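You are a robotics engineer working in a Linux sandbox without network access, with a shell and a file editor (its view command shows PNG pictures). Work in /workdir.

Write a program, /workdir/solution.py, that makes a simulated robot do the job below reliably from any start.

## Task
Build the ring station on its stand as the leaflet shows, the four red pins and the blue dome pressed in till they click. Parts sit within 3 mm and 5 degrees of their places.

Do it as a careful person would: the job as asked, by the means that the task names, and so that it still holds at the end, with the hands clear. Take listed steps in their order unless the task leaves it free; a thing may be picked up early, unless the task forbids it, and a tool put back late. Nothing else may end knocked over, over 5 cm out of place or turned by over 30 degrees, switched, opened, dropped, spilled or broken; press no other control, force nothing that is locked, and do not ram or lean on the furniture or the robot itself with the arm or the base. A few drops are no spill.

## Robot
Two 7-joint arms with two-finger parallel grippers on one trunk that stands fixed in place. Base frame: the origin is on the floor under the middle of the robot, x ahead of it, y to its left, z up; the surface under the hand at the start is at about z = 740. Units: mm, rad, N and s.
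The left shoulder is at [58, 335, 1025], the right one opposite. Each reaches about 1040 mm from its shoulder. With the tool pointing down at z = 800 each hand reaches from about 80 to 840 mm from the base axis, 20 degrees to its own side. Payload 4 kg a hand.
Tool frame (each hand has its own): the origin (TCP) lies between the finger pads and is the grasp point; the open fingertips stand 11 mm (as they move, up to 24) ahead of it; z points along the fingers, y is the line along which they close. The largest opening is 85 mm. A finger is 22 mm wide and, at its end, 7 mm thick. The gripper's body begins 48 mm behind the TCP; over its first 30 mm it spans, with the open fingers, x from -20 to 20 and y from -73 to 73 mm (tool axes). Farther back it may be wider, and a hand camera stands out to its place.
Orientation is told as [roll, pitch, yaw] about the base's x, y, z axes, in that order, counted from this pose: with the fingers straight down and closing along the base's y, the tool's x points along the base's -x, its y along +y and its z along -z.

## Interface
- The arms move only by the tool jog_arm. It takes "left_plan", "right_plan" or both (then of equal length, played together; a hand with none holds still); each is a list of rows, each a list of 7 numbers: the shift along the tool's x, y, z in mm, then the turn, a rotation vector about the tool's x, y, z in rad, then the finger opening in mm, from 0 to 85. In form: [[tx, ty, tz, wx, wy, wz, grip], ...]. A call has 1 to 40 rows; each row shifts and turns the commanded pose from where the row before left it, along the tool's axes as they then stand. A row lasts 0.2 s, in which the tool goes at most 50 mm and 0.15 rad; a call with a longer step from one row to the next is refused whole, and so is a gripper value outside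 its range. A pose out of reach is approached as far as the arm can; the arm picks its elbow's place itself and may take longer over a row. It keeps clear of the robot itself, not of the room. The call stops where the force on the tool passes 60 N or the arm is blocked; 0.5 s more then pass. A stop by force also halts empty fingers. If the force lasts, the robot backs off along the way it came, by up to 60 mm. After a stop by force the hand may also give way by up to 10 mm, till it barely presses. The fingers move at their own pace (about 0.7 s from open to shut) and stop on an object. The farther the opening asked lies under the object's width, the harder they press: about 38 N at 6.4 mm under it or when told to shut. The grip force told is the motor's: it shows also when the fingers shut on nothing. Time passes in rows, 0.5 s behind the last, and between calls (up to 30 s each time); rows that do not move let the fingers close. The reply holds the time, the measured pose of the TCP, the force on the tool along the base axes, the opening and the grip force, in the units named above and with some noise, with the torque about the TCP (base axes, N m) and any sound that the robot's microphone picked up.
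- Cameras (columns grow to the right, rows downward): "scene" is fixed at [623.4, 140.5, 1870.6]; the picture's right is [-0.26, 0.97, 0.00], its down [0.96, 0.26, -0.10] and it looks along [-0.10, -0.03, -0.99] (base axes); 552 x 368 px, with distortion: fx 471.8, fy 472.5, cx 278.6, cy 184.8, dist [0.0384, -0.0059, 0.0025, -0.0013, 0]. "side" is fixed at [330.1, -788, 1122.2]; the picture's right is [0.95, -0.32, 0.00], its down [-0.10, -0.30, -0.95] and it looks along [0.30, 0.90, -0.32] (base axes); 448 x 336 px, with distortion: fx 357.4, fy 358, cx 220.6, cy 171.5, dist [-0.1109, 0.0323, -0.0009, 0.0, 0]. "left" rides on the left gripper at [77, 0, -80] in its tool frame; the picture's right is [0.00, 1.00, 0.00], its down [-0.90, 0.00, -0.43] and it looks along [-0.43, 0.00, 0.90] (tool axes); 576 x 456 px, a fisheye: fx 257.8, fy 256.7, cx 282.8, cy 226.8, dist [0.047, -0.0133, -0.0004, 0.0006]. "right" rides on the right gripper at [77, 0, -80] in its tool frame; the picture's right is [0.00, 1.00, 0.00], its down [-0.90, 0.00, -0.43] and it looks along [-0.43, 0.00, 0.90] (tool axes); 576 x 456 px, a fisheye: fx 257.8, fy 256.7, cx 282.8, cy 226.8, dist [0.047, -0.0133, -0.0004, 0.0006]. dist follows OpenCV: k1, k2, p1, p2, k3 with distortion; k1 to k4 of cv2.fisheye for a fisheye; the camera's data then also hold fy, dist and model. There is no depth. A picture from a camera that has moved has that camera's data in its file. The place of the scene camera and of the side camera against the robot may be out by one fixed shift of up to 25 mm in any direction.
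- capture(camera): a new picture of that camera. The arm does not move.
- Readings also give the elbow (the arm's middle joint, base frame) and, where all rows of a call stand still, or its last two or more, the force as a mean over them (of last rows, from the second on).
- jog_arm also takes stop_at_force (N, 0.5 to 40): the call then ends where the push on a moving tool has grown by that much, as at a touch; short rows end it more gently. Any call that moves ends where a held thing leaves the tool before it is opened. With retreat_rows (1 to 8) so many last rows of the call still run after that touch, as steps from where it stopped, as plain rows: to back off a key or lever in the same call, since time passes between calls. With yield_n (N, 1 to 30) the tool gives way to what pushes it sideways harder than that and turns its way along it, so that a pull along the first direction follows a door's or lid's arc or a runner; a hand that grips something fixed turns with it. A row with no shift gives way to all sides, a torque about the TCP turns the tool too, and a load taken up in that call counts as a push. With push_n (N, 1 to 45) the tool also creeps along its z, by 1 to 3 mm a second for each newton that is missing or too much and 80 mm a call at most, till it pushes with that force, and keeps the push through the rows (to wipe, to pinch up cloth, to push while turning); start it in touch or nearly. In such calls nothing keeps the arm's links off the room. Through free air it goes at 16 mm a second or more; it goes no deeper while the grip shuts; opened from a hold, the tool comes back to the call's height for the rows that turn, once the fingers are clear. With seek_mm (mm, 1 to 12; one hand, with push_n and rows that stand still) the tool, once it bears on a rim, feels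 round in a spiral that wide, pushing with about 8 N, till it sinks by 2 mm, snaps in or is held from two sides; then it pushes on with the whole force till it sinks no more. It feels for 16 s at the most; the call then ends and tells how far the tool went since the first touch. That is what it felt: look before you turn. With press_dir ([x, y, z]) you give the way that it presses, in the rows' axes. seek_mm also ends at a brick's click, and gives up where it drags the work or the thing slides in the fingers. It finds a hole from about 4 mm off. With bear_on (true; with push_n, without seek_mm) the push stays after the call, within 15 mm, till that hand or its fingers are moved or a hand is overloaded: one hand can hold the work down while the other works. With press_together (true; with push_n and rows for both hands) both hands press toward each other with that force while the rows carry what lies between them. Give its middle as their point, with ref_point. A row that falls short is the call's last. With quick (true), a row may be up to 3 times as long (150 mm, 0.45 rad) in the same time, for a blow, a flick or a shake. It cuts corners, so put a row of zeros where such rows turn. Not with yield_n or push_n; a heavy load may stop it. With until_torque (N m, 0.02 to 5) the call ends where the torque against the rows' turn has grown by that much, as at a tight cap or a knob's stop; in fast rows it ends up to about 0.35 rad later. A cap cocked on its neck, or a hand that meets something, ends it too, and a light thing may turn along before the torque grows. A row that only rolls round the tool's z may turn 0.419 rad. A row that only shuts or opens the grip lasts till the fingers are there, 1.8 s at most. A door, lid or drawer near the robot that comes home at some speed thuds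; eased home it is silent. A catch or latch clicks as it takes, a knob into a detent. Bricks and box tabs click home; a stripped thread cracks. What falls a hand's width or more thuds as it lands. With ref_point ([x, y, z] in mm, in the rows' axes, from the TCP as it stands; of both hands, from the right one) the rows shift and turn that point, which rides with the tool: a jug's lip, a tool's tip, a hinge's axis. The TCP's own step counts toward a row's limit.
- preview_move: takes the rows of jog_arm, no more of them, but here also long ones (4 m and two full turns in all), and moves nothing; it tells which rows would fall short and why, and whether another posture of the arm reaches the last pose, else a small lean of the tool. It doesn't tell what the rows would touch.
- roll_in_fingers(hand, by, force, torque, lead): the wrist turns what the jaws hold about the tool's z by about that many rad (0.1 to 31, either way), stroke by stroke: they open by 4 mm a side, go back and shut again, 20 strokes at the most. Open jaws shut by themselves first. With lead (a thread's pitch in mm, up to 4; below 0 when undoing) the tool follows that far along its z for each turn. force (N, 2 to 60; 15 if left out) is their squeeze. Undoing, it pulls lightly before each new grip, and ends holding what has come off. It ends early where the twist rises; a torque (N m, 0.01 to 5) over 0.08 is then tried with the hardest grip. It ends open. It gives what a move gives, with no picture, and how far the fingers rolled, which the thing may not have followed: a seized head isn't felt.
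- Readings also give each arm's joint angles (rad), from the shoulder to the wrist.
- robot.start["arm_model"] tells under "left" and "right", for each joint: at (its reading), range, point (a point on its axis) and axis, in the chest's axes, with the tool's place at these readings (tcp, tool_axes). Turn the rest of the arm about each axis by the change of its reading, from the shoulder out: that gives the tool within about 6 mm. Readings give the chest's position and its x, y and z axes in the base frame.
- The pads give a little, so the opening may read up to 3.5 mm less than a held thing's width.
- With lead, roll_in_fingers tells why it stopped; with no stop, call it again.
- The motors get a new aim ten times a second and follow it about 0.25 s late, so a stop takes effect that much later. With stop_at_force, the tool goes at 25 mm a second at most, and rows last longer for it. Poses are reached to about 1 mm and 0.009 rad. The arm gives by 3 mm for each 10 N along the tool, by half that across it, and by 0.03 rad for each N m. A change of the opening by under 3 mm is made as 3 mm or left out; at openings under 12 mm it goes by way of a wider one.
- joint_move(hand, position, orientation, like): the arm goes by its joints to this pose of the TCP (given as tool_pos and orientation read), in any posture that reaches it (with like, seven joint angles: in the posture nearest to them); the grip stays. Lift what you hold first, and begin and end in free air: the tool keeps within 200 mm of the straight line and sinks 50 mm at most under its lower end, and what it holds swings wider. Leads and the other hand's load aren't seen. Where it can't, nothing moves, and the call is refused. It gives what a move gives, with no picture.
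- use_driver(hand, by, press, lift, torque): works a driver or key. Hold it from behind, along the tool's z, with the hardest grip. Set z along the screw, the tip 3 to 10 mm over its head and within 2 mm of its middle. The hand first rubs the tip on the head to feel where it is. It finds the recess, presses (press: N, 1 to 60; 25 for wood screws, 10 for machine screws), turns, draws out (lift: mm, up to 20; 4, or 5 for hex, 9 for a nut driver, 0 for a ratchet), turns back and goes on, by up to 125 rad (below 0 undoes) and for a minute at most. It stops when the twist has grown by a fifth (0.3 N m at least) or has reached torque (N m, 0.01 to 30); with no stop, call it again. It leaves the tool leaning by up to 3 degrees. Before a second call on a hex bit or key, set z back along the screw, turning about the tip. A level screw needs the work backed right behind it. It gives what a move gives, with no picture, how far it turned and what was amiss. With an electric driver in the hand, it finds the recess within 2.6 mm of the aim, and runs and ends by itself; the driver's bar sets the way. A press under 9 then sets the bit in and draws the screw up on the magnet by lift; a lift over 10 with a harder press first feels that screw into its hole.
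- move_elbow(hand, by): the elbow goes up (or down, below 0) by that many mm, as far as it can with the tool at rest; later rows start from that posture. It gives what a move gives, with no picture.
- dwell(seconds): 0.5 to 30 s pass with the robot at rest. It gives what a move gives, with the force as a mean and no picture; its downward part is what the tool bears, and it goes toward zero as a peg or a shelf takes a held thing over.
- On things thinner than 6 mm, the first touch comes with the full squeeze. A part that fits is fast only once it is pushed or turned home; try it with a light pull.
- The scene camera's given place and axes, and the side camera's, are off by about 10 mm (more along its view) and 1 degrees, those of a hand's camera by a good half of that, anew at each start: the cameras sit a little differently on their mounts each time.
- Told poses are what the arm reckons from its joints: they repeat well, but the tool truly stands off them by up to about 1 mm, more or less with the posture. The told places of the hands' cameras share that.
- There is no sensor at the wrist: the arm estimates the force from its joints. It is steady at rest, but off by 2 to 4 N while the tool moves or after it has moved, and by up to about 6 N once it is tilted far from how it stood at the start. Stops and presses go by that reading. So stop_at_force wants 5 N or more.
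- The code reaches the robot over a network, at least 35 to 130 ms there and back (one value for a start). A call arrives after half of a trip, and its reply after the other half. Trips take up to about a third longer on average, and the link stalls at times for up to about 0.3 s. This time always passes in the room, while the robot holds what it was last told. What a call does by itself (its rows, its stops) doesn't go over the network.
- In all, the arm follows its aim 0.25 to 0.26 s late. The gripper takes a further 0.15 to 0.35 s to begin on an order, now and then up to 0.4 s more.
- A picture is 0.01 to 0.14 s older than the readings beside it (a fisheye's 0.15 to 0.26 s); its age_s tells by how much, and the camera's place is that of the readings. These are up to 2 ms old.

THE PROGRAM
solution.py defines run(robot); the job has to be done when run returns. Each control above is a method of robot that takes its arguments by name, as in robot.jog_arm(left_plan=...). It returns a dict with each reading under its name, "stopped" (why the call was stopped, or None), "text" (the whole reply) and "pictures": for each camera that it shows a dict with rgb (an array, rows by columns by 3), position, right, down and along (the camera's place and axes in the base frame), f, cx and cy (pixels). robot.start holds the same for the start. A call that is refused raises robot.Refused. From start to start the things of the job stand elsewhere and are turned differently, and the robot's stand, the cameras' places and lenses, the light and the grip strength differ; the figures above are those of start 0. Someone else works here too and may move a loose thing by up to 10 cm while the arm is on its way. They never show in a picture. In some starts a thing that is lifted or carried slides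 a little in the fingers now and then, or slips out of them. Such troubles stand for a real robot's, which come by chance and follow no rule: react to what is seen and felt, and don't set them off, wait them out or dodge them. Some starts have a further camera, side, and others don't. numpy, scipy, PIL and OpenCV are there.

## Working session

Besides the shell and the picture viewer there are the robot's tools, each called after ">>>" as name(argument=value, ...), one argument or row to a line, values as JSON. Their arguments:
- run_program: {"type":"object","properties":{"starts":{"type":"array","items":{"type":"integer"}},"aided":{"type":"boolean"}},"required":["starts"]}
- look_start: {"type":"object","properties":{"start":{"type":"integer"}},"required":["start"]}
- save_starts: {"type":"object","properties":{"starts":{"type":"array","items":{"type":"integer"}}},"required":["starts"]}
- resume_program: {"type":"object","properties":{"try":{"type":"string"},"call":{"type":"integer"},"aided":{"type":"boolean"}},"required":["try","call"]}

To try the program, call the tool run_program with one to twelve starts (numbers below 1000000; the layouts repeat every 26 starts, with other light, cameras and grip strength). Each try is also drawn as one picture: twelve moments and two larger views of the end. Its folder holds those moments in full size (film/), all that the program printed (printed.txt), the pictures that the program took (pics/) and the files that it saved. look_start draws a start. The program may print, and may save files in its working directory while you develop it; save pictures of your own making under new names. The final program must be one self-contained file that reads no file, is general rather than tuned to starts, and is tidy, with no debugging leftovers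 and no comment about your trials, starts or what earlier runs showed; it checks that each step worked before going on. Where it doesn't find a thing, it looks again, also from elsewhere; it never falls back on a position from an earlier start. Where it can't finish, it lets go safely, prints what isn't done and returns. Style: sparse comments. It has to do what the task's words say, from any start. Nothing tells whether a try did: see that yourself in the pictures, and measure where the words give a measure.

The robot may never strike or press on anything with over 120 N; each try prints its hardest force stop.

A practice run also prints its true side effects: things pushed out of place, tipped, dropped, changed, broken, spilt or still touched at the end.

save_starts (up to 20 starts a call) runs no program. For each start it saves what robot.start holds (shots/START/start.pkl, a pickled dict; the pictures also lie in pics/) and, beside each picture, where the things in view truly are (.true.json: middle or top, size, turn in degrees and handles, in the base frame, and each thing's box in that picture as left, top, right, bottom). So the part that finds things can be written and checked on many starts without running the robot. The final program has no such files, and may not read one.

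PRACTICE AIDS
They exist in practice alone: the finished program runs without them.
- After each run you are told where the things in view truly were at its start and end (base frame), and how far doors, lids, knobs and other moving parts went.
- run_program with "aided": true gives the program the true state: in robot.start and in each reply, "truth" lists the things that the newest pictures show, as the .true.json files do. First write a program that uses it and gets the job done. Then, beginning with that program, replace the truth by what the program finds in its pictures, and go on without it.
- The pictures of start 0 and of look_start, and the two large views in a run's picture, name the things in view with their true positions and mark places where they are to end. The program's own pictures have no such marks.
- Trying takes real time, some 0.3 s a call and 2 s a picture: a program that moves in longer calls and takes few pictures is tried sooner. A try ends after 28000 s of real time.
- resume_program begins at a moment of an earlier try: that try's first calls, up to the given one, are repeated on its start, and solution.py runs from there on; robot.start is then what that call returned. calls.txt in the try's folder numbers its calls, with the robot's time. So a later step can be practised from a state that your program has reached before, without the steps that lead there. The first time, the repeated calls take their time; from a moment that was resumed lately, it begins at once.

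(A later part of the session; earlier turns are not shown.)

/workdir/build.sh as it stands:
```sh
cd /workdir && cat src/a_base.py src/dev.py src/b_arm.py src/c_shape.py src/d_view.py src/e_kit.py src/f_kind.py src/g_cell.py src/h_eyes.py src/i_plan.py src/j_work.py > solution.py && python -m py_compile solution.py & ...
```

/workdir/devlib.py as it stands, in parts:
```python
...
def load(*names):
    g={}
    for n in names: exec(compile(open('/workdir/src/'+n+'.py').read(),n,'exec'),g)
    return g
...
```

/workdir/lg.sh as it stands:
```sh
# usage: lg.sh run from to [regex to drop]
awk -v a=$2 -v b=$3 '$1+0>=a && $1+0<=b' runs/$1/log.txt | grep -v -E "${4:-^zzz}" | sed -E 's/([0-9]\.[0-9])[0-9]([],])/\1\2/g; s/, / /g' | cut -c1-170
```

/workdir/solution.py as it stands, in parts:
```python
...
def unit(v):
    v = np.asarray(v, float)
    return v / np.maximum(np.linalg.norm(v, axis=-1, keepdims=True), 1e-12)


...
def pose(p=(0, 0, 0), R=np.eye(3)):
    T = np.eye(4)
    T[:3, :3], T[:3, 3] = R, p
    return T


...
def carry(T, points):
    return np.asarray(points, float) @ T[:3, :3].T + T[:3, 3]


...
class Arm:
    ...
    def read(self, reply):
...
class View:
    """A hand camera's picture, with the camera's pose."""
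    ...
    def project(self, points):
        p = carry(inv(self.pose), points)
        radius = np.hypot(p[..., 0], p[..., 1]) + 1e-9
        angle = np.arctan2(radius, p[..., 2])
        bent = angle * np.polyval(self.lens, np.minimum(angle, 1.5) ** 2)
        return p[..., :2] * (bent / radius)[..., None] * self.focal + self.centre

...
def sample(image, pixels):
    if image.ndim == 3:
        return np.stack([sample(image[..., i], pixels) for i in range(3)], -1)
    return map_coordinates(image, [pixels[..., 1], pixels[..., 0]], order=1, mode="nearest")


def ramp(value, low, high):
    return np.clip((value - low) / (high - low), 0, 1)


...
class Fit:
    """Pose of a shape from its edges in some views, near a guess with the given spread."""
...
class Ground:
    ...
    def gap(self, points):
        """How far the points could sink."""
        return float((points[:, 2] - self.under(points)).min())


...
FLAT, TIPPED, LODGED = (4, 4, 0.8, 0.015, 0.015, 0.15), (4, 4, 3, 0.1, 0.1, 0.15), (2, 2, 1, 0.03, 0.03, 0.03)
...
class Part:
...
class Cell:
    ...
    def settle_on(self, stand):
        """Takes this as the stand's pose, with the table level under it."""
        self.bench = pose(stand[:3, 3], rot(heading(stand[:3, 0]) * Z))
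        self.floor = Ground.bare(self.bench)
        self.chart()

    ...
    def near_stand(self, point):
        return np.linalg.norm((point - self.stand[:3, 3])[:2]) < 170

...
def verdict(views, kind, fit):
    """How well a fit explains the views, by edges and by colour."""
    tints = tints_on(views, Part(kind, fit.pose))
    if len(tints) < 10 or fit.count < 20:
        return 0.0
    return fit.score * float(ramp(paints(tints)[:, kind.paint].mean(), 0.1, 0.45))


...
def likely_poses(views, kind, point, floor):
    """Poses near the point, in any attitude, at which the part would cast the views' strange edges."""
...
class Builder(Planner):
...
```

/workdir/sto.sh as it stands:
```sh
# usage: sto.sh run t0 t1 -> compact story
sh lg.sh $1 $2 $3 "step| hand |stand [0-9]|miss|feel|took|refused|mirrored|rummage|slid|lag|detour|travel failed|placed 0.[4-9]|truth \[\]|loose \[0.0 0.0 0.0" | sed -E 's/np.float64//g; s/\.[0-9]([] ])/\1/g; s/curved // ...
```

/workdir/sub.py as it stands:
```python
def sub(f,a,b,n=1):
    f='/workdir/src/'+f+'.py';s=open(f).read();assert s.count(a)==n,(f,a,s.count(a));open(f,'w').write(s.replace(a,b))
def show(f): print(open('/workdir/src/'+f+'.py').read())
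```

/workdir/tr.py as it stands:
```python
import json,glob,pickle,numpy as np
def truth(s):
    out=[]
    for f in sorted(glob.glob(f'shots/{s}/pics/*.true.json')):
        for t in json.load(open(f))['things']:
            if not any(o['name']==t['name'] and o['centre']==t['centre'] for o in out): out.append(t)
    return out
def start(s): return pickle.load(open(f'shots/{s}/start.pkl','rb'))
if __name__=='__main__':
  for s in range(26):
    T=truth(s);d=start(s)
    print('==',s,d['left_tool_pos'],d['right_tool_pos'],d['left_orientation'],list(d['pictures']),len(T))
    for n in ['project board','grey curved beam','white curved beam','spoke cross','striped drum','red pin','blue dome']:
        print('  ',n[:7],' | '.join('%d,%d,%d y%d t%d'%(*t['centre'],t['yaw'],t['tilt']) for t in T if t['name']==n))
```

```bash
cd /workdir && sh lg.sh 019_start109 960 1003 | sed 's/np.float64//g'; sh lg.sh 019_start109 1080 1126 | sed 's/np.float64//g' | cut -c1-150; ls runs/019_start109 | grep -E 'rum_(9[89]|100)'; sh sto.sh 019_start110 140 3200 | grep -v "^[0-9]* truth" | head -90
```

```text
963 TROUBLE DEV drop of white beam back 0
1002  stand 0.57 5424 [-0.5 -0.3 -0.0 -0.1 0.0 0.1]
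1002 truth [('white curved beam' [603.0 0.0 801.0] 91.0 0)]
1002 rummage grey beam [((0.3) [602.0 0.0 801.0]) ((0.29) [601.0 -0.0 801.0]) ((0.29) [601.0 0.0 801.0])]
1002   mirrored white beam 0.0
1002 found white beam [843.0 -162.8 745.3] 0.64
1002   mirrored white beam 0.0
1002   mirrored white beam 0.0
1002 plan white beam right cost 0.39 g 1 from [634.5 -425.2 773.9] [-0.0 0.2 -0.9] 28.9 to [593.3 -0.6 819.7] [0.0 0.0 -1.0] tilt 0.0
1092  feel 8 [-0.3 -0.5 -0.5] [0.1 0.7 2.6] False
1126 truth [('white curved beam' [604.0 0.0 801.0] 91.0 0) ('white curved beam' [440.0 116.0 747.0] 61.0 0)]
1126 rummage grey beam [((0.67) [438.0 117.0 746.0]) ((0.67) [438.0 117.0 746.0]) ((0.66) [439.0 117.0 746.0])]
1126   mirrored white beam -1.4
1126 found white beam [438.5 116.7 746.3] 0.0
1126 plan white beam left cost 0.31 g 0 from [431.4 120.7 765.9] [0.0 0.0 -1.0] 28.9 to [593.8 -0.6 819.7] [0.0 0.0 -1.0] tilt 0.0
k063_rum_1002.jpg
k064_rum_1002.jpg
k065_rum_1002.jpg
k066_rum_1002.jpg
rum_1002.pkl
147 TROUBLE DEV drop of grey beam back 0
172 found grey beam [572 -0 787] 0.01
172 seated grey beam
172 plan grey beam left cost 0.05 g 1 486 321 775 > 679 106 807 tilt 0.0
207 TROUBLE DEV drop of grey beam back 109
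232 found grey beam [591 193 755] 0.0
232 plan grey beam left cost 0.07 g 1 595 200 775 > 679 106 807 tilt 0.0
277 plan grey beam left cost 0.27 g 1 741 243 774 > 566 105 807 tilt 0.0
306 TROUBLE DEV drop of grey beam back 0
336 found grey beam [572 100 786] 0.01
336 seated grey beam
336 plan grey beam right cost 0 g 3 445 120 771 > 676 -9 809 tilt 0.0
384 TROUBLE DEV drop of grey beam back 49
422 found grey beam [624 20 777] 1.58
422 plan grey beam left cost 12.38 g 490 581 39 804 > 326 52 780 tilt 1.07
453  loose [0 0 0]
492 found grey beam [363 27 746] 3.14
492 plan grey beam left cost 17.06 g 711 373 24 769 > 388 43 810 tilt 1.81
601 found grey beam [419 -16 746] 0.0
601 plan grey beam right cost 0.65 g 3 415 -8 767 > 676 -10 808 tilt 0.0
654 plan white beam left cost 0.27 g 0 423 -120 765 > 622 -30 819 tilt 0.0
682 TROUBLE DEV drop of white beam back 78
713 found white beam [523 -75 760] 0.25
713 plan white beam right cost 0.76 g 8 535 -83 778 > 633 -29 819 tilt 0.0
741  loose [0 0 0]
763 plan white beam right cost 0.25 g 1 598 -364 774 > 543 49 819 tilt 0.0
789 TROUBLE DEV drop of white beam back 0
824 found white beam [789 -110 749] 0.7
824 plan white beam right cost 0.28 g 1 677 -143 774 > 543 49 819 tilt 0.0
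883  wiggle [1 1 0] [-0 0 8] None
896  wiggle [1 1 -0] [0 0 9] None
911  wiggle [2 1 -0] [0 0 10] None
912 TROUBLE the white beam did not go onto its place
960 found white beam [377 116 746] 0.0
960 plan white beam left cost 0.53 g 0 370 120 766 > 543 49 819 tilt 0.0
1004  wiggle [0 -0 -0] [0 -0 9] None
1018  wiggle [1 -1 0] [0 -1 9] None
1032  wiggle [1 -1 -0] [-0 -0 9] None
1033 TROUBLE the white beam did not go onto its place
1075 found white beam [379 -118 746] 0.0
1075 plan white beam left cost 0.11 g 0 372 -122 765 > 543 49 819 tilt 0.0
1120  wiggle [0 -0 -0] [-0 -0 9] None
1134  wiggle [2 -1 -0] [0 -2 9] None
1147  wiggle [2 -0 0] [1 -1 9] None
1149 TROUBLE the white beam did not go onto its place
1192 found white beam [378 -118 746] 0.0
1192 plan white beam left cost 2.45 g 2 374 -126 767 > 544 45 821 tilt 0.0
1237  wiggle [0 -0 -0] [-1 -0 10] None
1250  wiggle [1 -0 0] [0 -0 8] None
1264  wiggle [1 -0 -0] [1 -3 8] None
1266 TROUBLE the white beam did not go onto its place
1303 found white beam [376 126 746] 0.0
1303 plan white beam right cost 2.56 g 3 368 122 768 > 543 54 822 tilt 0.0
1347  wiggle [-0 0 0] [-0 -3 9] None
1361  wiggle [0 0 -0] [-0 0 10] None
1375  wiggle [0 0 0] [2 1 9] None
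1376 TROUBLE the white beam did not go onto its place
1414 found white beam [375 -127 746] 0.0
1414 plan white beam right cost 4.44 g 3 375 -118 767 > 543 53 821 tilt 0.0
1458  wiggle [0 0 0] [0 -2 9] None
1473  wiggle [1 0 0] [1 -0 8] None
1487  wiggle [2 0 0] [2 -2 8] None
1488 TROUBLE the white beam did not go onto its place
1526 found white beam [375 -127 746] 0.0
1526 plan white beam left cost 4.56 g 2 368 -122 767 > 544 44 821 tilt 0.0
1575  wiggle [0 -0 -0] [-1 -1 10] None
1589  wiggle [0 -0 -0] [-0 -0 9] None
1603  wiggle [1 -0 0] [1 -0 9] None
1604 TROUBLE the white beam did not go onto its place
1641 found white beam [376 126 746] 0.0
1641 plan white beam right cost 6.61 g 4 847 -251 768 > 544 54 822 tilt 0.0
1696  wiggle [1 1 0] [-0 -0 9] None
1710  wiggle [1 0 0] [0 -3 9] None
1724  wiggle [1 1 -0] [2 -1 9] None
1726 TROUBLE the white beam did not go onto its place
1783 found white beam [362 -4 746] 0.0
1783 plan white beam left cost 6.48 g 7 374 -10 765 > 634 128 819 tilt 0.0
1839 plan white beam right cost 0.26 g 1 372 119 766 > 543 49 819 tilt 0.0
1863 TROUBLE DEV drop of white beam back 100
1890 found white beam [429 100 746] 0.0
1890 plan white beam left cost 0.21 g 0 421 97 766 > 543 49 819 tilt 0.0
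1934  wiggle [0 -0 -0] [1 -1 9] None
1947  wiggle [1 -0 -0] [1 -0 9] None
1961  wiggle [1 -1 -0] [0 -2 9] None
1962 TROUBLE the white beam did not go onto its place
2006 found white beam [378 -118 746] 0.0
2006 plan white beam left cost 0.11 g 0 371 -122 765 > 543 49 819 tilt 0.0
2051  wiggle [0 -0 -0] [-2 -1 9] None
2064  wiggle [1 -1 -0] [-0 -0 10] None
2078  wiggle [1 -1 0] [0 -2 9] None
```

```bash
cd /workdir && sh sto.sh 018_start101 840 895; sh lg.sh 018_start101 850 866;  awk '$2>852 && $2<866' runs/018_start101/calls.txt; sh sto.sh 018_start103 190 245;  sh lg.sh 018_start103 200 218; awk '$2>205 && $2<219' runs/018_start103/calls.txt; grep -l -E "slipped|not in the hand" runs/*/log.txt runs/*/printed.txt 2>/dev/null; for r in runs/01[3-9]*; do grep -h "found " $r/log.txt | awk '$1<135' | grep -v TROUBLE | awk '{t=$NF; if (t>0.22) print $3,$4,t}'; done | sort | uniq | tr '\n' ';'
```

```text
846 plan blue dome right cost 0.56 g 1 587 -264 775 > 669 99 846 tilt 0.0
864 TROUBLE the blue dome slipped out of the fingers
890 found blue dome [620 -193 756] 0.0
890 plan blue dome right cost 0.51 g 1 624 -193 775 > 668 100 845 tilt 0.0
858  feel 8 [-0.2 0.0 -0.2] [0.0 0.2 -0.8] False
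860  took [0.7 0.3 0.1] opening 31.5 42.0 [-0.1 0.2 -0.7]
864 TROUBLE the blue dome slipped out of the fingers
528 853.4 s jog_arm
529 854.5 s dwell
530 854.6 s capture
531 855.5 s jog_arm
532 858.3 s jog_arm
533 859.7 s jog_arm
534 860.7 s jog_arm
535 864.1 s joint_move
536 865.7 s dwell
203 plan grey beam left cost 0.17 g 1 502 514 774 > 566 156 806 tilt 0.0
217 TROUBLE the grey beam slipped out of the fingers
241 found grey beam [555 394 754] 0.0
241 plan grey beam left cost 0.11 g 1 554 402 774 > 566 156 806 tilt 0.0
202  stand 0.63 752 [0.1 0.0 0.4 -0.0 0.2 0.0]
202  placed 0.68 [0.1 0.3 -0.7 -0.6 0.7 0.0]
203 plan grey beam left cost 0.17 g 1 from [502.6 514.9 774.2] [-0.0 0.0 -1.0] 28.9 to [566.3 156.8 806.2] [0.0 0.0 -1.0] tilt 0.0
212  feel 8 [1.1 -0.1 1.0] [0.6 -0.5 -1.3] False
213  took [-0.3 -1.0 -1.4] opening 16.3 33.4 [0.6 -0.5 -1.3]
217 TROUBLE the grey beam slipped out of the fingers
124 206.7 s jog_arm
125 207.8 s dwell
126 207.8 s capture
127 208.7 s jog_arm
128 211.5 s jog_arm
129 213.0 s jog_arm
130 214.1 s jog_arm
131 217.1 s joint_move
132 218.7 s dwell
runs/014_start6/log.txt
runs/015_start17/log.txt
runs/015_start3/log.txt
runs/015_start9/log.txt
runs/018_start101/log.txt
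runs/018_start103/log.txt
runs/019_start109/log.txt
runs/015_start17/printed.txt
blue dome 0.45;blue dome 748.09];blue dome 753.3];blue dome 755.86];blue dome 756.03];blue dome 756.27];blue dome 756.8];blue dome 756.94];blue dome 757.01];blue dome 757.18];drum [427.3, 752.09];drum [461.4, 0.25;drum [465.47, 758.13];drum [468.41, 0.3;drum [469.28, 759.43];drum [469.73, 0.36;drum [469.95, 0.35;drum [515.81, 0.3;drum [519.53, 0.38;drum [535.48, 760.73];drum [542.58, 758.44];drum [542.68, 758.9];drum [630.78, 763.04];drum [630.98, 762.61];drum [662.38, 762.15];grey beam 0.24;grey beam 0.35;grey beam 744.49];grey beam 745.78];grey beam 746.43];grey beam 746.46];grey beam 749.71];grey beam 750.05];grey beam 750.21];grey beam 750.22];grey beam 750.37];grey beam 750.7];grey beam 752.22];grey beam 752.45];grey beam 753.26];grey beam 753.43];grey beam 753.61];grey beam 753.93];grey beam 754.01];grey beam 754.06];grey beam 754.18];grey beam 754.23];grey beam 754.59];grey beam 754.6];grey beam 754.78];grey beam 754.89];grey beam 754.94];grey beam 755.02];grey beam 755.08];grey beam 755.16];grey beam 755.17];grey beam 755.28];grey beam 755.4];grey beam 755.63];grey beam 755.71];grey beam 755.77];grey beam 756.99];red pin 0.24;red pin 0.31;red pin 0.33;red pin 745.78];red pin 745.88];red pin 745.93];red pin 746.05];red pin 746.14];red pin 746.2];red pin 750.92];red pin 751.19];red pin 753.96];red pin 754.94];red pin 755.49];red pin 755.57];red pin 755.64];red pin 755.73];red pin 755.82];red pin 755.86];red pin 755.87];red pin 755.93];red pin 755.94];red pin 755.95];red pin 755.97];red pin 756.06];red pin 756.08];red pin 756.0];red pin 756.17];red pin 756.18];red pin 756.31];red pin 756.34];red pin 756.35];red pin 756.41];red pin 756.43];red pin 756.53];red pin 756.6];red pin 756.76];red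 pin 757.29];spoke cross 750.3];spoke cross 750.47];spoke cross 751.72];spoke cross 752.4];spoke cross 754.59];spoke cross 754.77];spoke cross 754.9];spoke cross 755.07];spoke cross 755.77];white beam 0.34;white beam 745.07];white beam 745.44];white beam 745.46];white beam 745.52];white beam 745.6];white beam 745.75];white beam 745.89];white beam 746.02];white beam 746.08];white beam 746.0];white beam 746.25];white beam 750.89];white beam 751.5];white beam 751.95];white beam 752.04];white beam 752.5];white beam 753.16];white beam 753.47];white beam 753.59];white beam 754.04];white beam 754.14];white beam 754.47];white beam 754.55];white beam 754.64];white beam 754.65];white beam 754.66];white beam 754.6];white beam 754.73];white beam 754.78];white beam 754.94];white beam 755.18];white beam 755.38];white beam 755.3];white beam 755.53];
```

```bash
cd /workdir && head -30 sim.py; ls runs/*/rum_*.pkl | wc -l; du -sh runs; df -h /workdir | tail -1; python - <<'E'
import pickle
d=pickle.load(open('/workdir/runs/019_start112/rum_1042.pkl','rb'));print(d.keys());print([t for t in d['truth'] if 'pin' in t['name']][:2])
E
```

```text
from devlib import *
from tr import *
g=load('a_base','dev','b_arm','c_shape','d_view','e_kit','f_kind','g_cell','h_eyes','i_plan');globals().update(g)
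from scipy.optimize import minimize
np.set_printoptions(suppress=True,precision=2,linewidth=170)
class R: pass
NAMES=['grey curved beam','white curved beam','red pin','spoke cross','striped drum','blue dome']
def world(s):
    r=R();r.start=start(s);c=Planner(r);T=truth(s)
    b=[t for t in T if t['name']=='project board']
    if b:st=np.array(b[0]['centre'][:2])-[5,0]
    else:c.locate_stand();st=np.round((c.stand[:2,3]-[23,0])/50)*50+[23,0]
    c.settle_on(pose([*st,761.7]))
    if s==21:T.append(dict(name='red pin',centre=[758,-385,756],yaw=175,tilt=90))
    if s==7:T.append(dict(name='red pin',centre=[757,-235,756],yaw=188,tilt=90))
    for k,n in zip(c.kinds,NAMES):
        sk=k.shape.skin;mid=(sk.min(0)+sk.max(0))/2
        for t in T:
            if t['name']!=n:continue
            best=None;tilt=np.radians(abs(t['tilt']-(90 if k.paint==RED else 0)))
            for az in (np.arange(24)*TURN/24 if tilt else [0]):
                Rm=rot(polar(tilt,az))@rot(np.radians(t['yaw']+90)*Z)@k.lying[:3,:3]
                P=pose(np.array(t['centre'],float)-Rm@mid,Rm);gap=c.floor.gap(carry(P,sk))
                if best is None or gap>best[0]:best=(gap,P)
            c.loose.append(Part(k,raised(best[1],-best[0])))
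    return c
if __name__=='__main__':
  g['log']=lambda *a:None
  for s in map(int,sys.argv[1:]):
    c=world(s);out=[];t0=time.time()
82
2.3G	runs
/dev/vda        252G  3.8G   78G   5% /
dict_keys(['views', 'point', 'bench', 'slid', 'truth', 'wanted', 'loose', 'placed'])
[{'name': 'red pin', 'centre': [669.0, 170.0, 769.0], 'size': [14.0, 14.0, 46.0], 'yaw': 116.0, 'tilt': 90, 'foot_top_z': [760.0, 778.0]}, {'name': 'red pin', 'centre': [504.0, -78.0, 747.0], 'size': [14.0, 14.0, 46.0], 'yaw': -154.0, 'tilt': 90, 'foot_top_z': [739.0, 755.0]}]
```

```bash
cd /workdir && cat > rum.py <<'E'
import sys,os,glob,time
os.environ['OMP_NUM_THREADS']='1'
os.chdir('/tmp');exec(open('/workdir/solution.py').read());os.chdir('/workdir')
cv2.setNumThreads(1)
np.set_printoptions(suppress=True,precision=2,linewidth=170)
from tr import start as start_of
class R: pass
R.start=start_of(0)
def keep(*a):pass
def log(*a,**k):
    if os.environ.get('V'): print('   ',*[np.round(x,2).tolist() if isinstance(x,(np.ndarray,float,np.floating)) else x for x in a])
B=Builder(R)
def load(f):
    d=pickle.load(open(f,'rb'));views=[]
    for s in d['views']:
        v=View.__new__(View);v.__dict__.update(s);v.rgb=np.float32(v.rgb);v.depth=np.float32(v.depth);v.fresh=np.float32(v.fresh)
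        light=cv2.GaussianBlur(v.rgb.mean(2),(0,0),5)[...,None]+25
        mixed=v.rgb@np.float32([[0.3,0.7,0.4],[0.5,-0.7,0.4],[0.2,0,-0.8]])
        v.slopes=[cv2.Sobel(mixed,-1,*w,scale=0.125)/light for w in ((1,0),(0,1))];views.append(v)
    b=B;b.slid=d['slid'];b.gone=[];b.snags.clear()
    b.loose=[Part(b.kinds[k],T,FLAT) for k,T in d['loose']];b.placed=[Part(b.kinds[k],T) for k,T in d['placed']];b.settle_on(d['bench'])
    return b,d,views
def strays(b,d):
    known=[p.middle for p in b.loose]+[carry(b.stand,p.middle) for p in b.placed]
    return [t for t in d['truth'] or [] if any(k.name.split()[-1] in t['name'] for k in b.kinds) and np.linalg.norm(np.array(t['centre'][:2])-d['point'][:2])<200 and not any(np.linalg.norm(np.array(t['centre'])-m)<14 for m in known)]
E
cat > t12.py <<'E'
exec(open('/workdir/rum.py').read())
for f in sys.argv[1:]:
    b,d,views=load(f)
    if not b.near_stand(d['point']): continue
    print(f[5:],len(b.placed),[(t['name'].split()[-1],t['centre'],t['tilt']) for t in strays(b,d)])
    for k in (0,2,3,4,5):
        kind=b.kinds[k];t0=time.time();found=[]
        cache=f[:-4]+'_lp%d.npy'%k
        if not os.path.exists(cache): np.save(cache,np.array(likely_poses(views,kind,d['point'],b.floor)))
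        for T in np.load(cache):
            fit=Fit(views,kind.shape,T,(3,3,3,.12,.12,.12),(7,4,3));sunk=-b.floor.gap(carry(fit.pose,kind.shape.skin))
            found.append((verdict(views,kind,fit)*ramp(sunk,9,3),fit.count,fit.pose))
        a=max(found,key=lambda x:x[0]*min(1,x[1]/120));c=max(found,key=lambda x:(x[0]-.2)*x[1])
        sk=kind.shape.skin;mid=(sk.min(0)+sk.max(0))/2
        print('   ',kind.name[-5:],'*' if k in d['wanted'] else ' ',' | '.join('%.2f %d %s'%(x[0],x[1],carry(x[2],mid).round()) for x in (a,c)),'%.0fs'%(time.time()-t0),flush=True)
E
python - <<'E'
import sys;sys.path.insert(0,'/workdir')
from sub import sub
sub('d_view','''        keep &= np.abs((unit(places - self.pose[:3, 3]) * ways).sum(1)) < 0.95
''','''        keep &= np.abs((unit(places - self.pose[:3, 3]) * ways).sum(1)) < 0.95
        keep &= sample(self.fresh, self.project(places)) > 0.5
''')
E
sh build.sh; L=$(ls runs/019_start1*/rum_*.pkl runs/018_start103/rum_946.pkl); (python t12.py $(echo "$L" | awk 'NR%2') > /tmp/a.txt & python t12.py $(echo "$L" | awk 'NR%2==0') > /tmp/b.txt; wait); cat /tmp/a.txt /tmp/b.txt
```

```text
1896 solution.py
018_start103/rum_946.pkl 14 []
     beam   0.40 674 [760. 143. 791.] | 0.38 886 [742. 118. 835.] 11s
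    d pin   0.26 100 [668.  37. 790.] | 0.42 58 [580. 163. 777.] 2s
    cross   0.30 967 [752. 154. 822.] | 0.28 1504 [747.  74. 824.] 5s
    drum   0.29 950 [756.  82. 842.] | 0.29 950 [756.  82. 842.] 2s
     dome * 0.82 182 [629. 108. 836.] | 0.68 287 [627. 105. 828.] 2s
019_start109/rum_1800.pkl 6 [('beam', [603.0, 0.0, 801.0], 0), ('beam', [655.0, -146.0, 756.0], 175)]
     beam * 0.78 660 [ 653. -146.  757.] | 0.78 660 [ 653. -146.  757.] 11s
    d pin   0.43 124 [733.  62. 762.] | 0.43 139 [735.  63. 755.] 2s
    cross   0.19 987 [791. -12. 840.] | 0.19 987 [791. -12. 840.] 5s
    drum   0.28 829 [783.  -3. 841.] | 0.28 829 [783.  -3. 841.] 2s
     dome   0.32 224 [ 650. -162.  764.] | 0.32 224 [ 650. -162.  764.] 2s
019_start109/rum_447.pkl 2 [('beam', [644.0, -5.0, 784.0], 90)]
     beam * 0.49 700 [644.  -5. 784.] | 0.49 700 [644.  -5. 784.] 12s
    d pin   0.23 237 [716. -60. 773.] | 0.23 237 [716. -60. 773.] 2s
    cross   0.17 1556 [779. -36. 833.] | 0.17 1556 [779. -36. 833.] 5s
    drum   0.23 740 [673.  -9. 771.] | 0.23 740 [673.  -9. 771.] 2s
     dome   0.32 252 [ 652. -158.  770.] | 0.32 252 [ 652. -158.  770.] 2s
019_start110/rum_172.pkl 0 [('beam', [574.0, 1.0, 787.0], 0)]
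     beam * 0.56 551 [573.   1. 787.] | 0.56 557 [573.   1. 787.] 10s
    d pin   0.40 147 [686.  94. 773.] | 0.40 147 [686.  94. 773.] 2s
    cross   0.24 1115 [710. -13. 851.] | 0.24 1192 [712. -11. 847.] 4s
    drum   0.19 624 [576.  -9. 795.] | 0.19 624 [576.  -9. 795.] 2s
     dome   0.04 284 [705.  26. 770.] | 0.03 162 [698.  29. 773.] 2s
019_start110/rum_232.pkl 1 [('beam', [591.0, 192.0, 755.0], 0)]
     beam * 0.83 737 [591. 193. 755.] | 0.83 737 [591. 193. 755.] 9s
    d pin   0.23 264 [684.  97. 770.] | 0.22 421 [691. 111. 758.] 2s
    cross   0.29 1636 [746. 159. 810.] | 0.29 1636 [746. 159. 810.] 4s
    drum   0.27 719 [727. 163. 841.] | 0.25 1011 [732. 176. 845.] 2s
     dome   0.07 158 [624.  46. 766.] | 0.07 158 [624.  46. 766.] 2s
019_start110/rum_336.pkl 2 [('beam', [574.0, 99.0, 787.0], 0)]
     beam * 0.64 418 [573.  99. 787.] | 0.63 421 [574. 100. 787.] 9s
    d pin   0.23 223 [665. -14. 774.] | 0.23 223 [665. -14. 774.] 2s
    cross   0.32 702 [707. 118. 847.] | 0.32 702 [707. 118. 847.] 5s
    drum   0.25 442 [563. 108. 774.] | 0.23 930 [702. 118. 847.] 2s
     dome   0.06 253 [700.  10. 771.] | 0.04 138 [701.  27. 774.] 2s
019_start110/rum_713.pkl 4 [('beam', [523.0, -73.0, 762.0], 14)]
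     beam * 0.85 700 [523. -74. 761.] | 0.85 708 [523. -74. 761.] 9s
    d pin   0.40 133 [ 530. -184.  763.] | 0.34 296 [673. 102. 766.] 2s
    cross   0.10 719 [543. -18. 831.] | 0.10 719 [543. -18. 831.] 4s
    drum   0.24 299 [570.   1. 766.] | 0.24 299 [570.   1. 766.] 2s
     dome   0.14 191 [626.  53. 769.] | 0.14 150 [622.  53. 775.] 2s
019_start112/rum_1042.pkl 8 [('pin', [669.0, 170.0, 769.0], 90)]
     beam   0.36 877 [771. 145. 847.] | 0.36 877 [771. 145. 847.] 9s
    d pin * 0.47 151 [655. 163. 778.] | 0.41 312 [655. 164. 785.] 2s
    cross   0.30 1380 [771. 129. 841.] | 0.30 1380 [771. 129. 841.] 5s
    drum   0.23 979 [767. 105. 844.] | 0.23 979 [767. 105. 844.] 2s
     dome   0.28 130 [701.  23. 768.] | 0.28 130 [701.  23. 768.] 2s
019_start112/rum_463.pkl 6 [('beam', [767.0, -49.0, 763.0], 170)]
     beam * 0.82 788 [767. -50. 764.] | 0.82 788 [767. -50. 764.] 9s
    d pin   0.42 242 [791. -68. 774.] | 0.42 242 [791. -68. 774.] 2s
    cross   0.23 757 [852.  92. 792.] | 0.23 757 [852.  92. 792.] 4s
    drum   0.41 962 [858.  87. 803.] | 0.41 962 [858.  87. 803.] 2s
     dome   0.16 204 [673. 107. 767.] | 0.15 20 [610.  56. 787.] 2s
019_start112/rum_846.pkl 7 [('beam', [785.0, 19.0, 756.0], 0), ('pin', [780.0, -75.0, 756.0], 90)]
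     beam * 0.79 864 [787.  19. 755.] | 0.78 902 [786.  19. 755.] 10s
    d pin   0.60 154 [859.  99. 764.] | 0.60 278 [781. -74. 759.] 2s
    cross   0.27 1136 [887. -35. 819.] | 0.27 1136 [887. -35. 819.] 5s
    drum   0.55 153 [875.  97. 771.] | 0.41 885 [863.  89. 795.] 2s
     dome   0.17 97 [884.  97. 786.] | 0.00 0 [873. -46. 769.] 2s
019_start109/rum_1002.pkl 5 [('beam', [603.0, 0.0, 801.0], 0)]
     beam * 0.65 296 [603.  -0. 801.] | 0.65 296 [603.  -0. 801.] 12s
    d pin   0.37 150 [715. -59. 775.] | 0.37 150 [715. -59. 775.] 2s
    cross   0.10 789 [601.  12. 846.] | 0.10 789 [601.  12. 846.] 6s
    drum   0.27 327 [605.  41. 762.] | 0.27 327 [605.  41. 762.] 3s
     dome   0.26 348 [ 651. -155.  774.] | 0.26 348 [ 651. -155.  774.] 2s
019_start109/rum_185.pkl 0 [('beam', [624.0, 49.0, 787.0], 0)]
     beam * 0.51 589 [624.  49. 787.] | 0.51 589 [624.  49. 787.] 12s
    d pin   0.20 434 [741.  63. 757.] | 0.20 434 [741.  63. 757.] 3s
    cross   0.23 1393 [758.  57. 850.] | 0.23 1393 [758.  57. 850.] 6s
    drum   0.27 589 [620.  49. 775.] | 0.27 589 [620.  49. 775.] 3s
     dome   0.10 225 [675.  -1. 770.] | 0.10 225 [675.  -1. 770.] 3s
019_start109/rum_259.pkl 1 [('beam', [647.0, -28.0, 768.0], 180)]
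     beam * 0.65 873 [646. -28. 768.] | 0.65 876 [646. -28. 768.] 11s
    d pin   0.27 273 [733.  35. 773.] | 0.27 273 [733.  35. 773.] 2s
    cross   0.17 1055 [655. -32. 812.] | 0.17 1055 [655. -32. 812.] 5s
    drum   0.29 678 [673. -53. 768.] | 0.29 678 [673. -53. 768.] 2s
     dome   0.40 167 [ 650. -158.  770.] | 0.38 210 [ 652. -163.  761.] 2s
019_start110/rum_422.pkl 3 [('beam', [625.0, 20.0, 780.0], 90)]
     beam * 0.59 737 [625.  21. 779.] | 0.59 737 [625.  21. 779.] 9s
    d pin   0.22 282 [669.  -8. 782.] | 0.42 60 [577. 109. 775.] 2s
    cross   0.24 925 [766. -62. 801.] | 0.24 925 [766. -62. 801.] 4s
    drum   0.32 866 [769. -72. 813.] | 0.32 866 [769. -72. 813.] 2s
     dome   0.04 233 [772. 163. 816.] | 0.03 146 [620.  50. 778.] 2s
019_start110/rum_824.pkl 5 [('beam', [554.0, 50.0, 801.0], 0)]
     beam * 0.67 271 [553.  50. 800.] | 0.67 272 [553.  50. 800.] 9s
    d pin   0.30 164 [680.  -3. 770.] | 0.30 164 [680.  -3. 770.] 2s
    cross   0.10 672 [555.   5. 801.] | 0.10 672 [555.   5. 801.] 4s
    drum   0.29 464 [562.   2. 779.] | 0.29 482 [561.   2. 778.] 2s
     dome   0.32 116 [663. -25. 773.] | 0.38 86 [658. -29. 769.] 2s
019_start111/rum_207.pkl 1 [('beam', [703.0, 81.0, 768.0], 180)]
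     beam * 0.66 840 [703.  80. 768.] | 0.66 840 [703.  80. 768.] 10s
    d pin   0.53 181 [807.  94. 763.] | 0.53 181 [807.  94. 763.] 2s
    cross   0.20 936 [777.  98. 819.] | 0.20 1526 [783.  86. 801.] 5s
    drum   0.36 989 [801.  94. 802.] | 0.36 989 [801.  94. 802.] 2s
     dome   0.02 287 [701.  78. 767.] | 0.00 210 [816. -27. 786.] 2s
019_start112/rum_356.pkl 5 [('beam', [659.0, -73.0, 756.0], 0)]
     beam * 0.80 791 [660. -74. 755.] | 0.79 797 [660. -74. 755.] 9s
    d pin   0.18 93 [710.  34. 772.] | 0.00 0 [605.  57. 744.] 2s
    cross   0.25 894 [784. -22. 830.] | 0.25 894 [784. -22. 830.] 4s
    drum   0.30 987 [794. -25. 834.] | 0.30 987 [794. -25. 834.] 2s
     dome   0.21 246 [675. 100. 778.] | 0.21 246 [675. 100. 778.] 2s
```

```bash
cd /workdir; cat build.sh; wc -l src/*.py; cat drops.json; cat resume.txt; ls runs | tail -20
```

```text
cd /workdir && cat src/a_base.py src/dev.py src/b_arm.py src/c_shape.py src/d_view.py src/e_kit.py src/f_kind.py src/g_cell.py src/h_eyes.py src/i_plan.py src/j_work.py > solution.py && python -m py_compile solution.py && python -m pyflakes solution.py 2>/dev/null; wc -l solution.py
   94 src/a_base.py
  152 src/b_arm.py
   95 src/c_shape.py
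  164 src/d_view.py
   51 src/dev.py
  148 src/e_kit.py
  142 src/f_kind.py
  214 src/g_cell.py
  328 src/h_eyes.py
  182 src/i_plan.py
  326 src/j_work.py
   40 src/run_data.py
   18 src/run_t.py
 1954 total
{"grey beam":0.6,"white beam":0.6}
/workdir/runs/015_start25/ck_793.6.pkl
014_start13
014_start6
015_start17
015_start25
015_start3
015_start9
016_start25
017_start25
018_start101
018_start102
018_start103
018_start104
018_start105
018_start106
018_start107
018_start108
019_start109
019_start110
019_start111
019_start112
```

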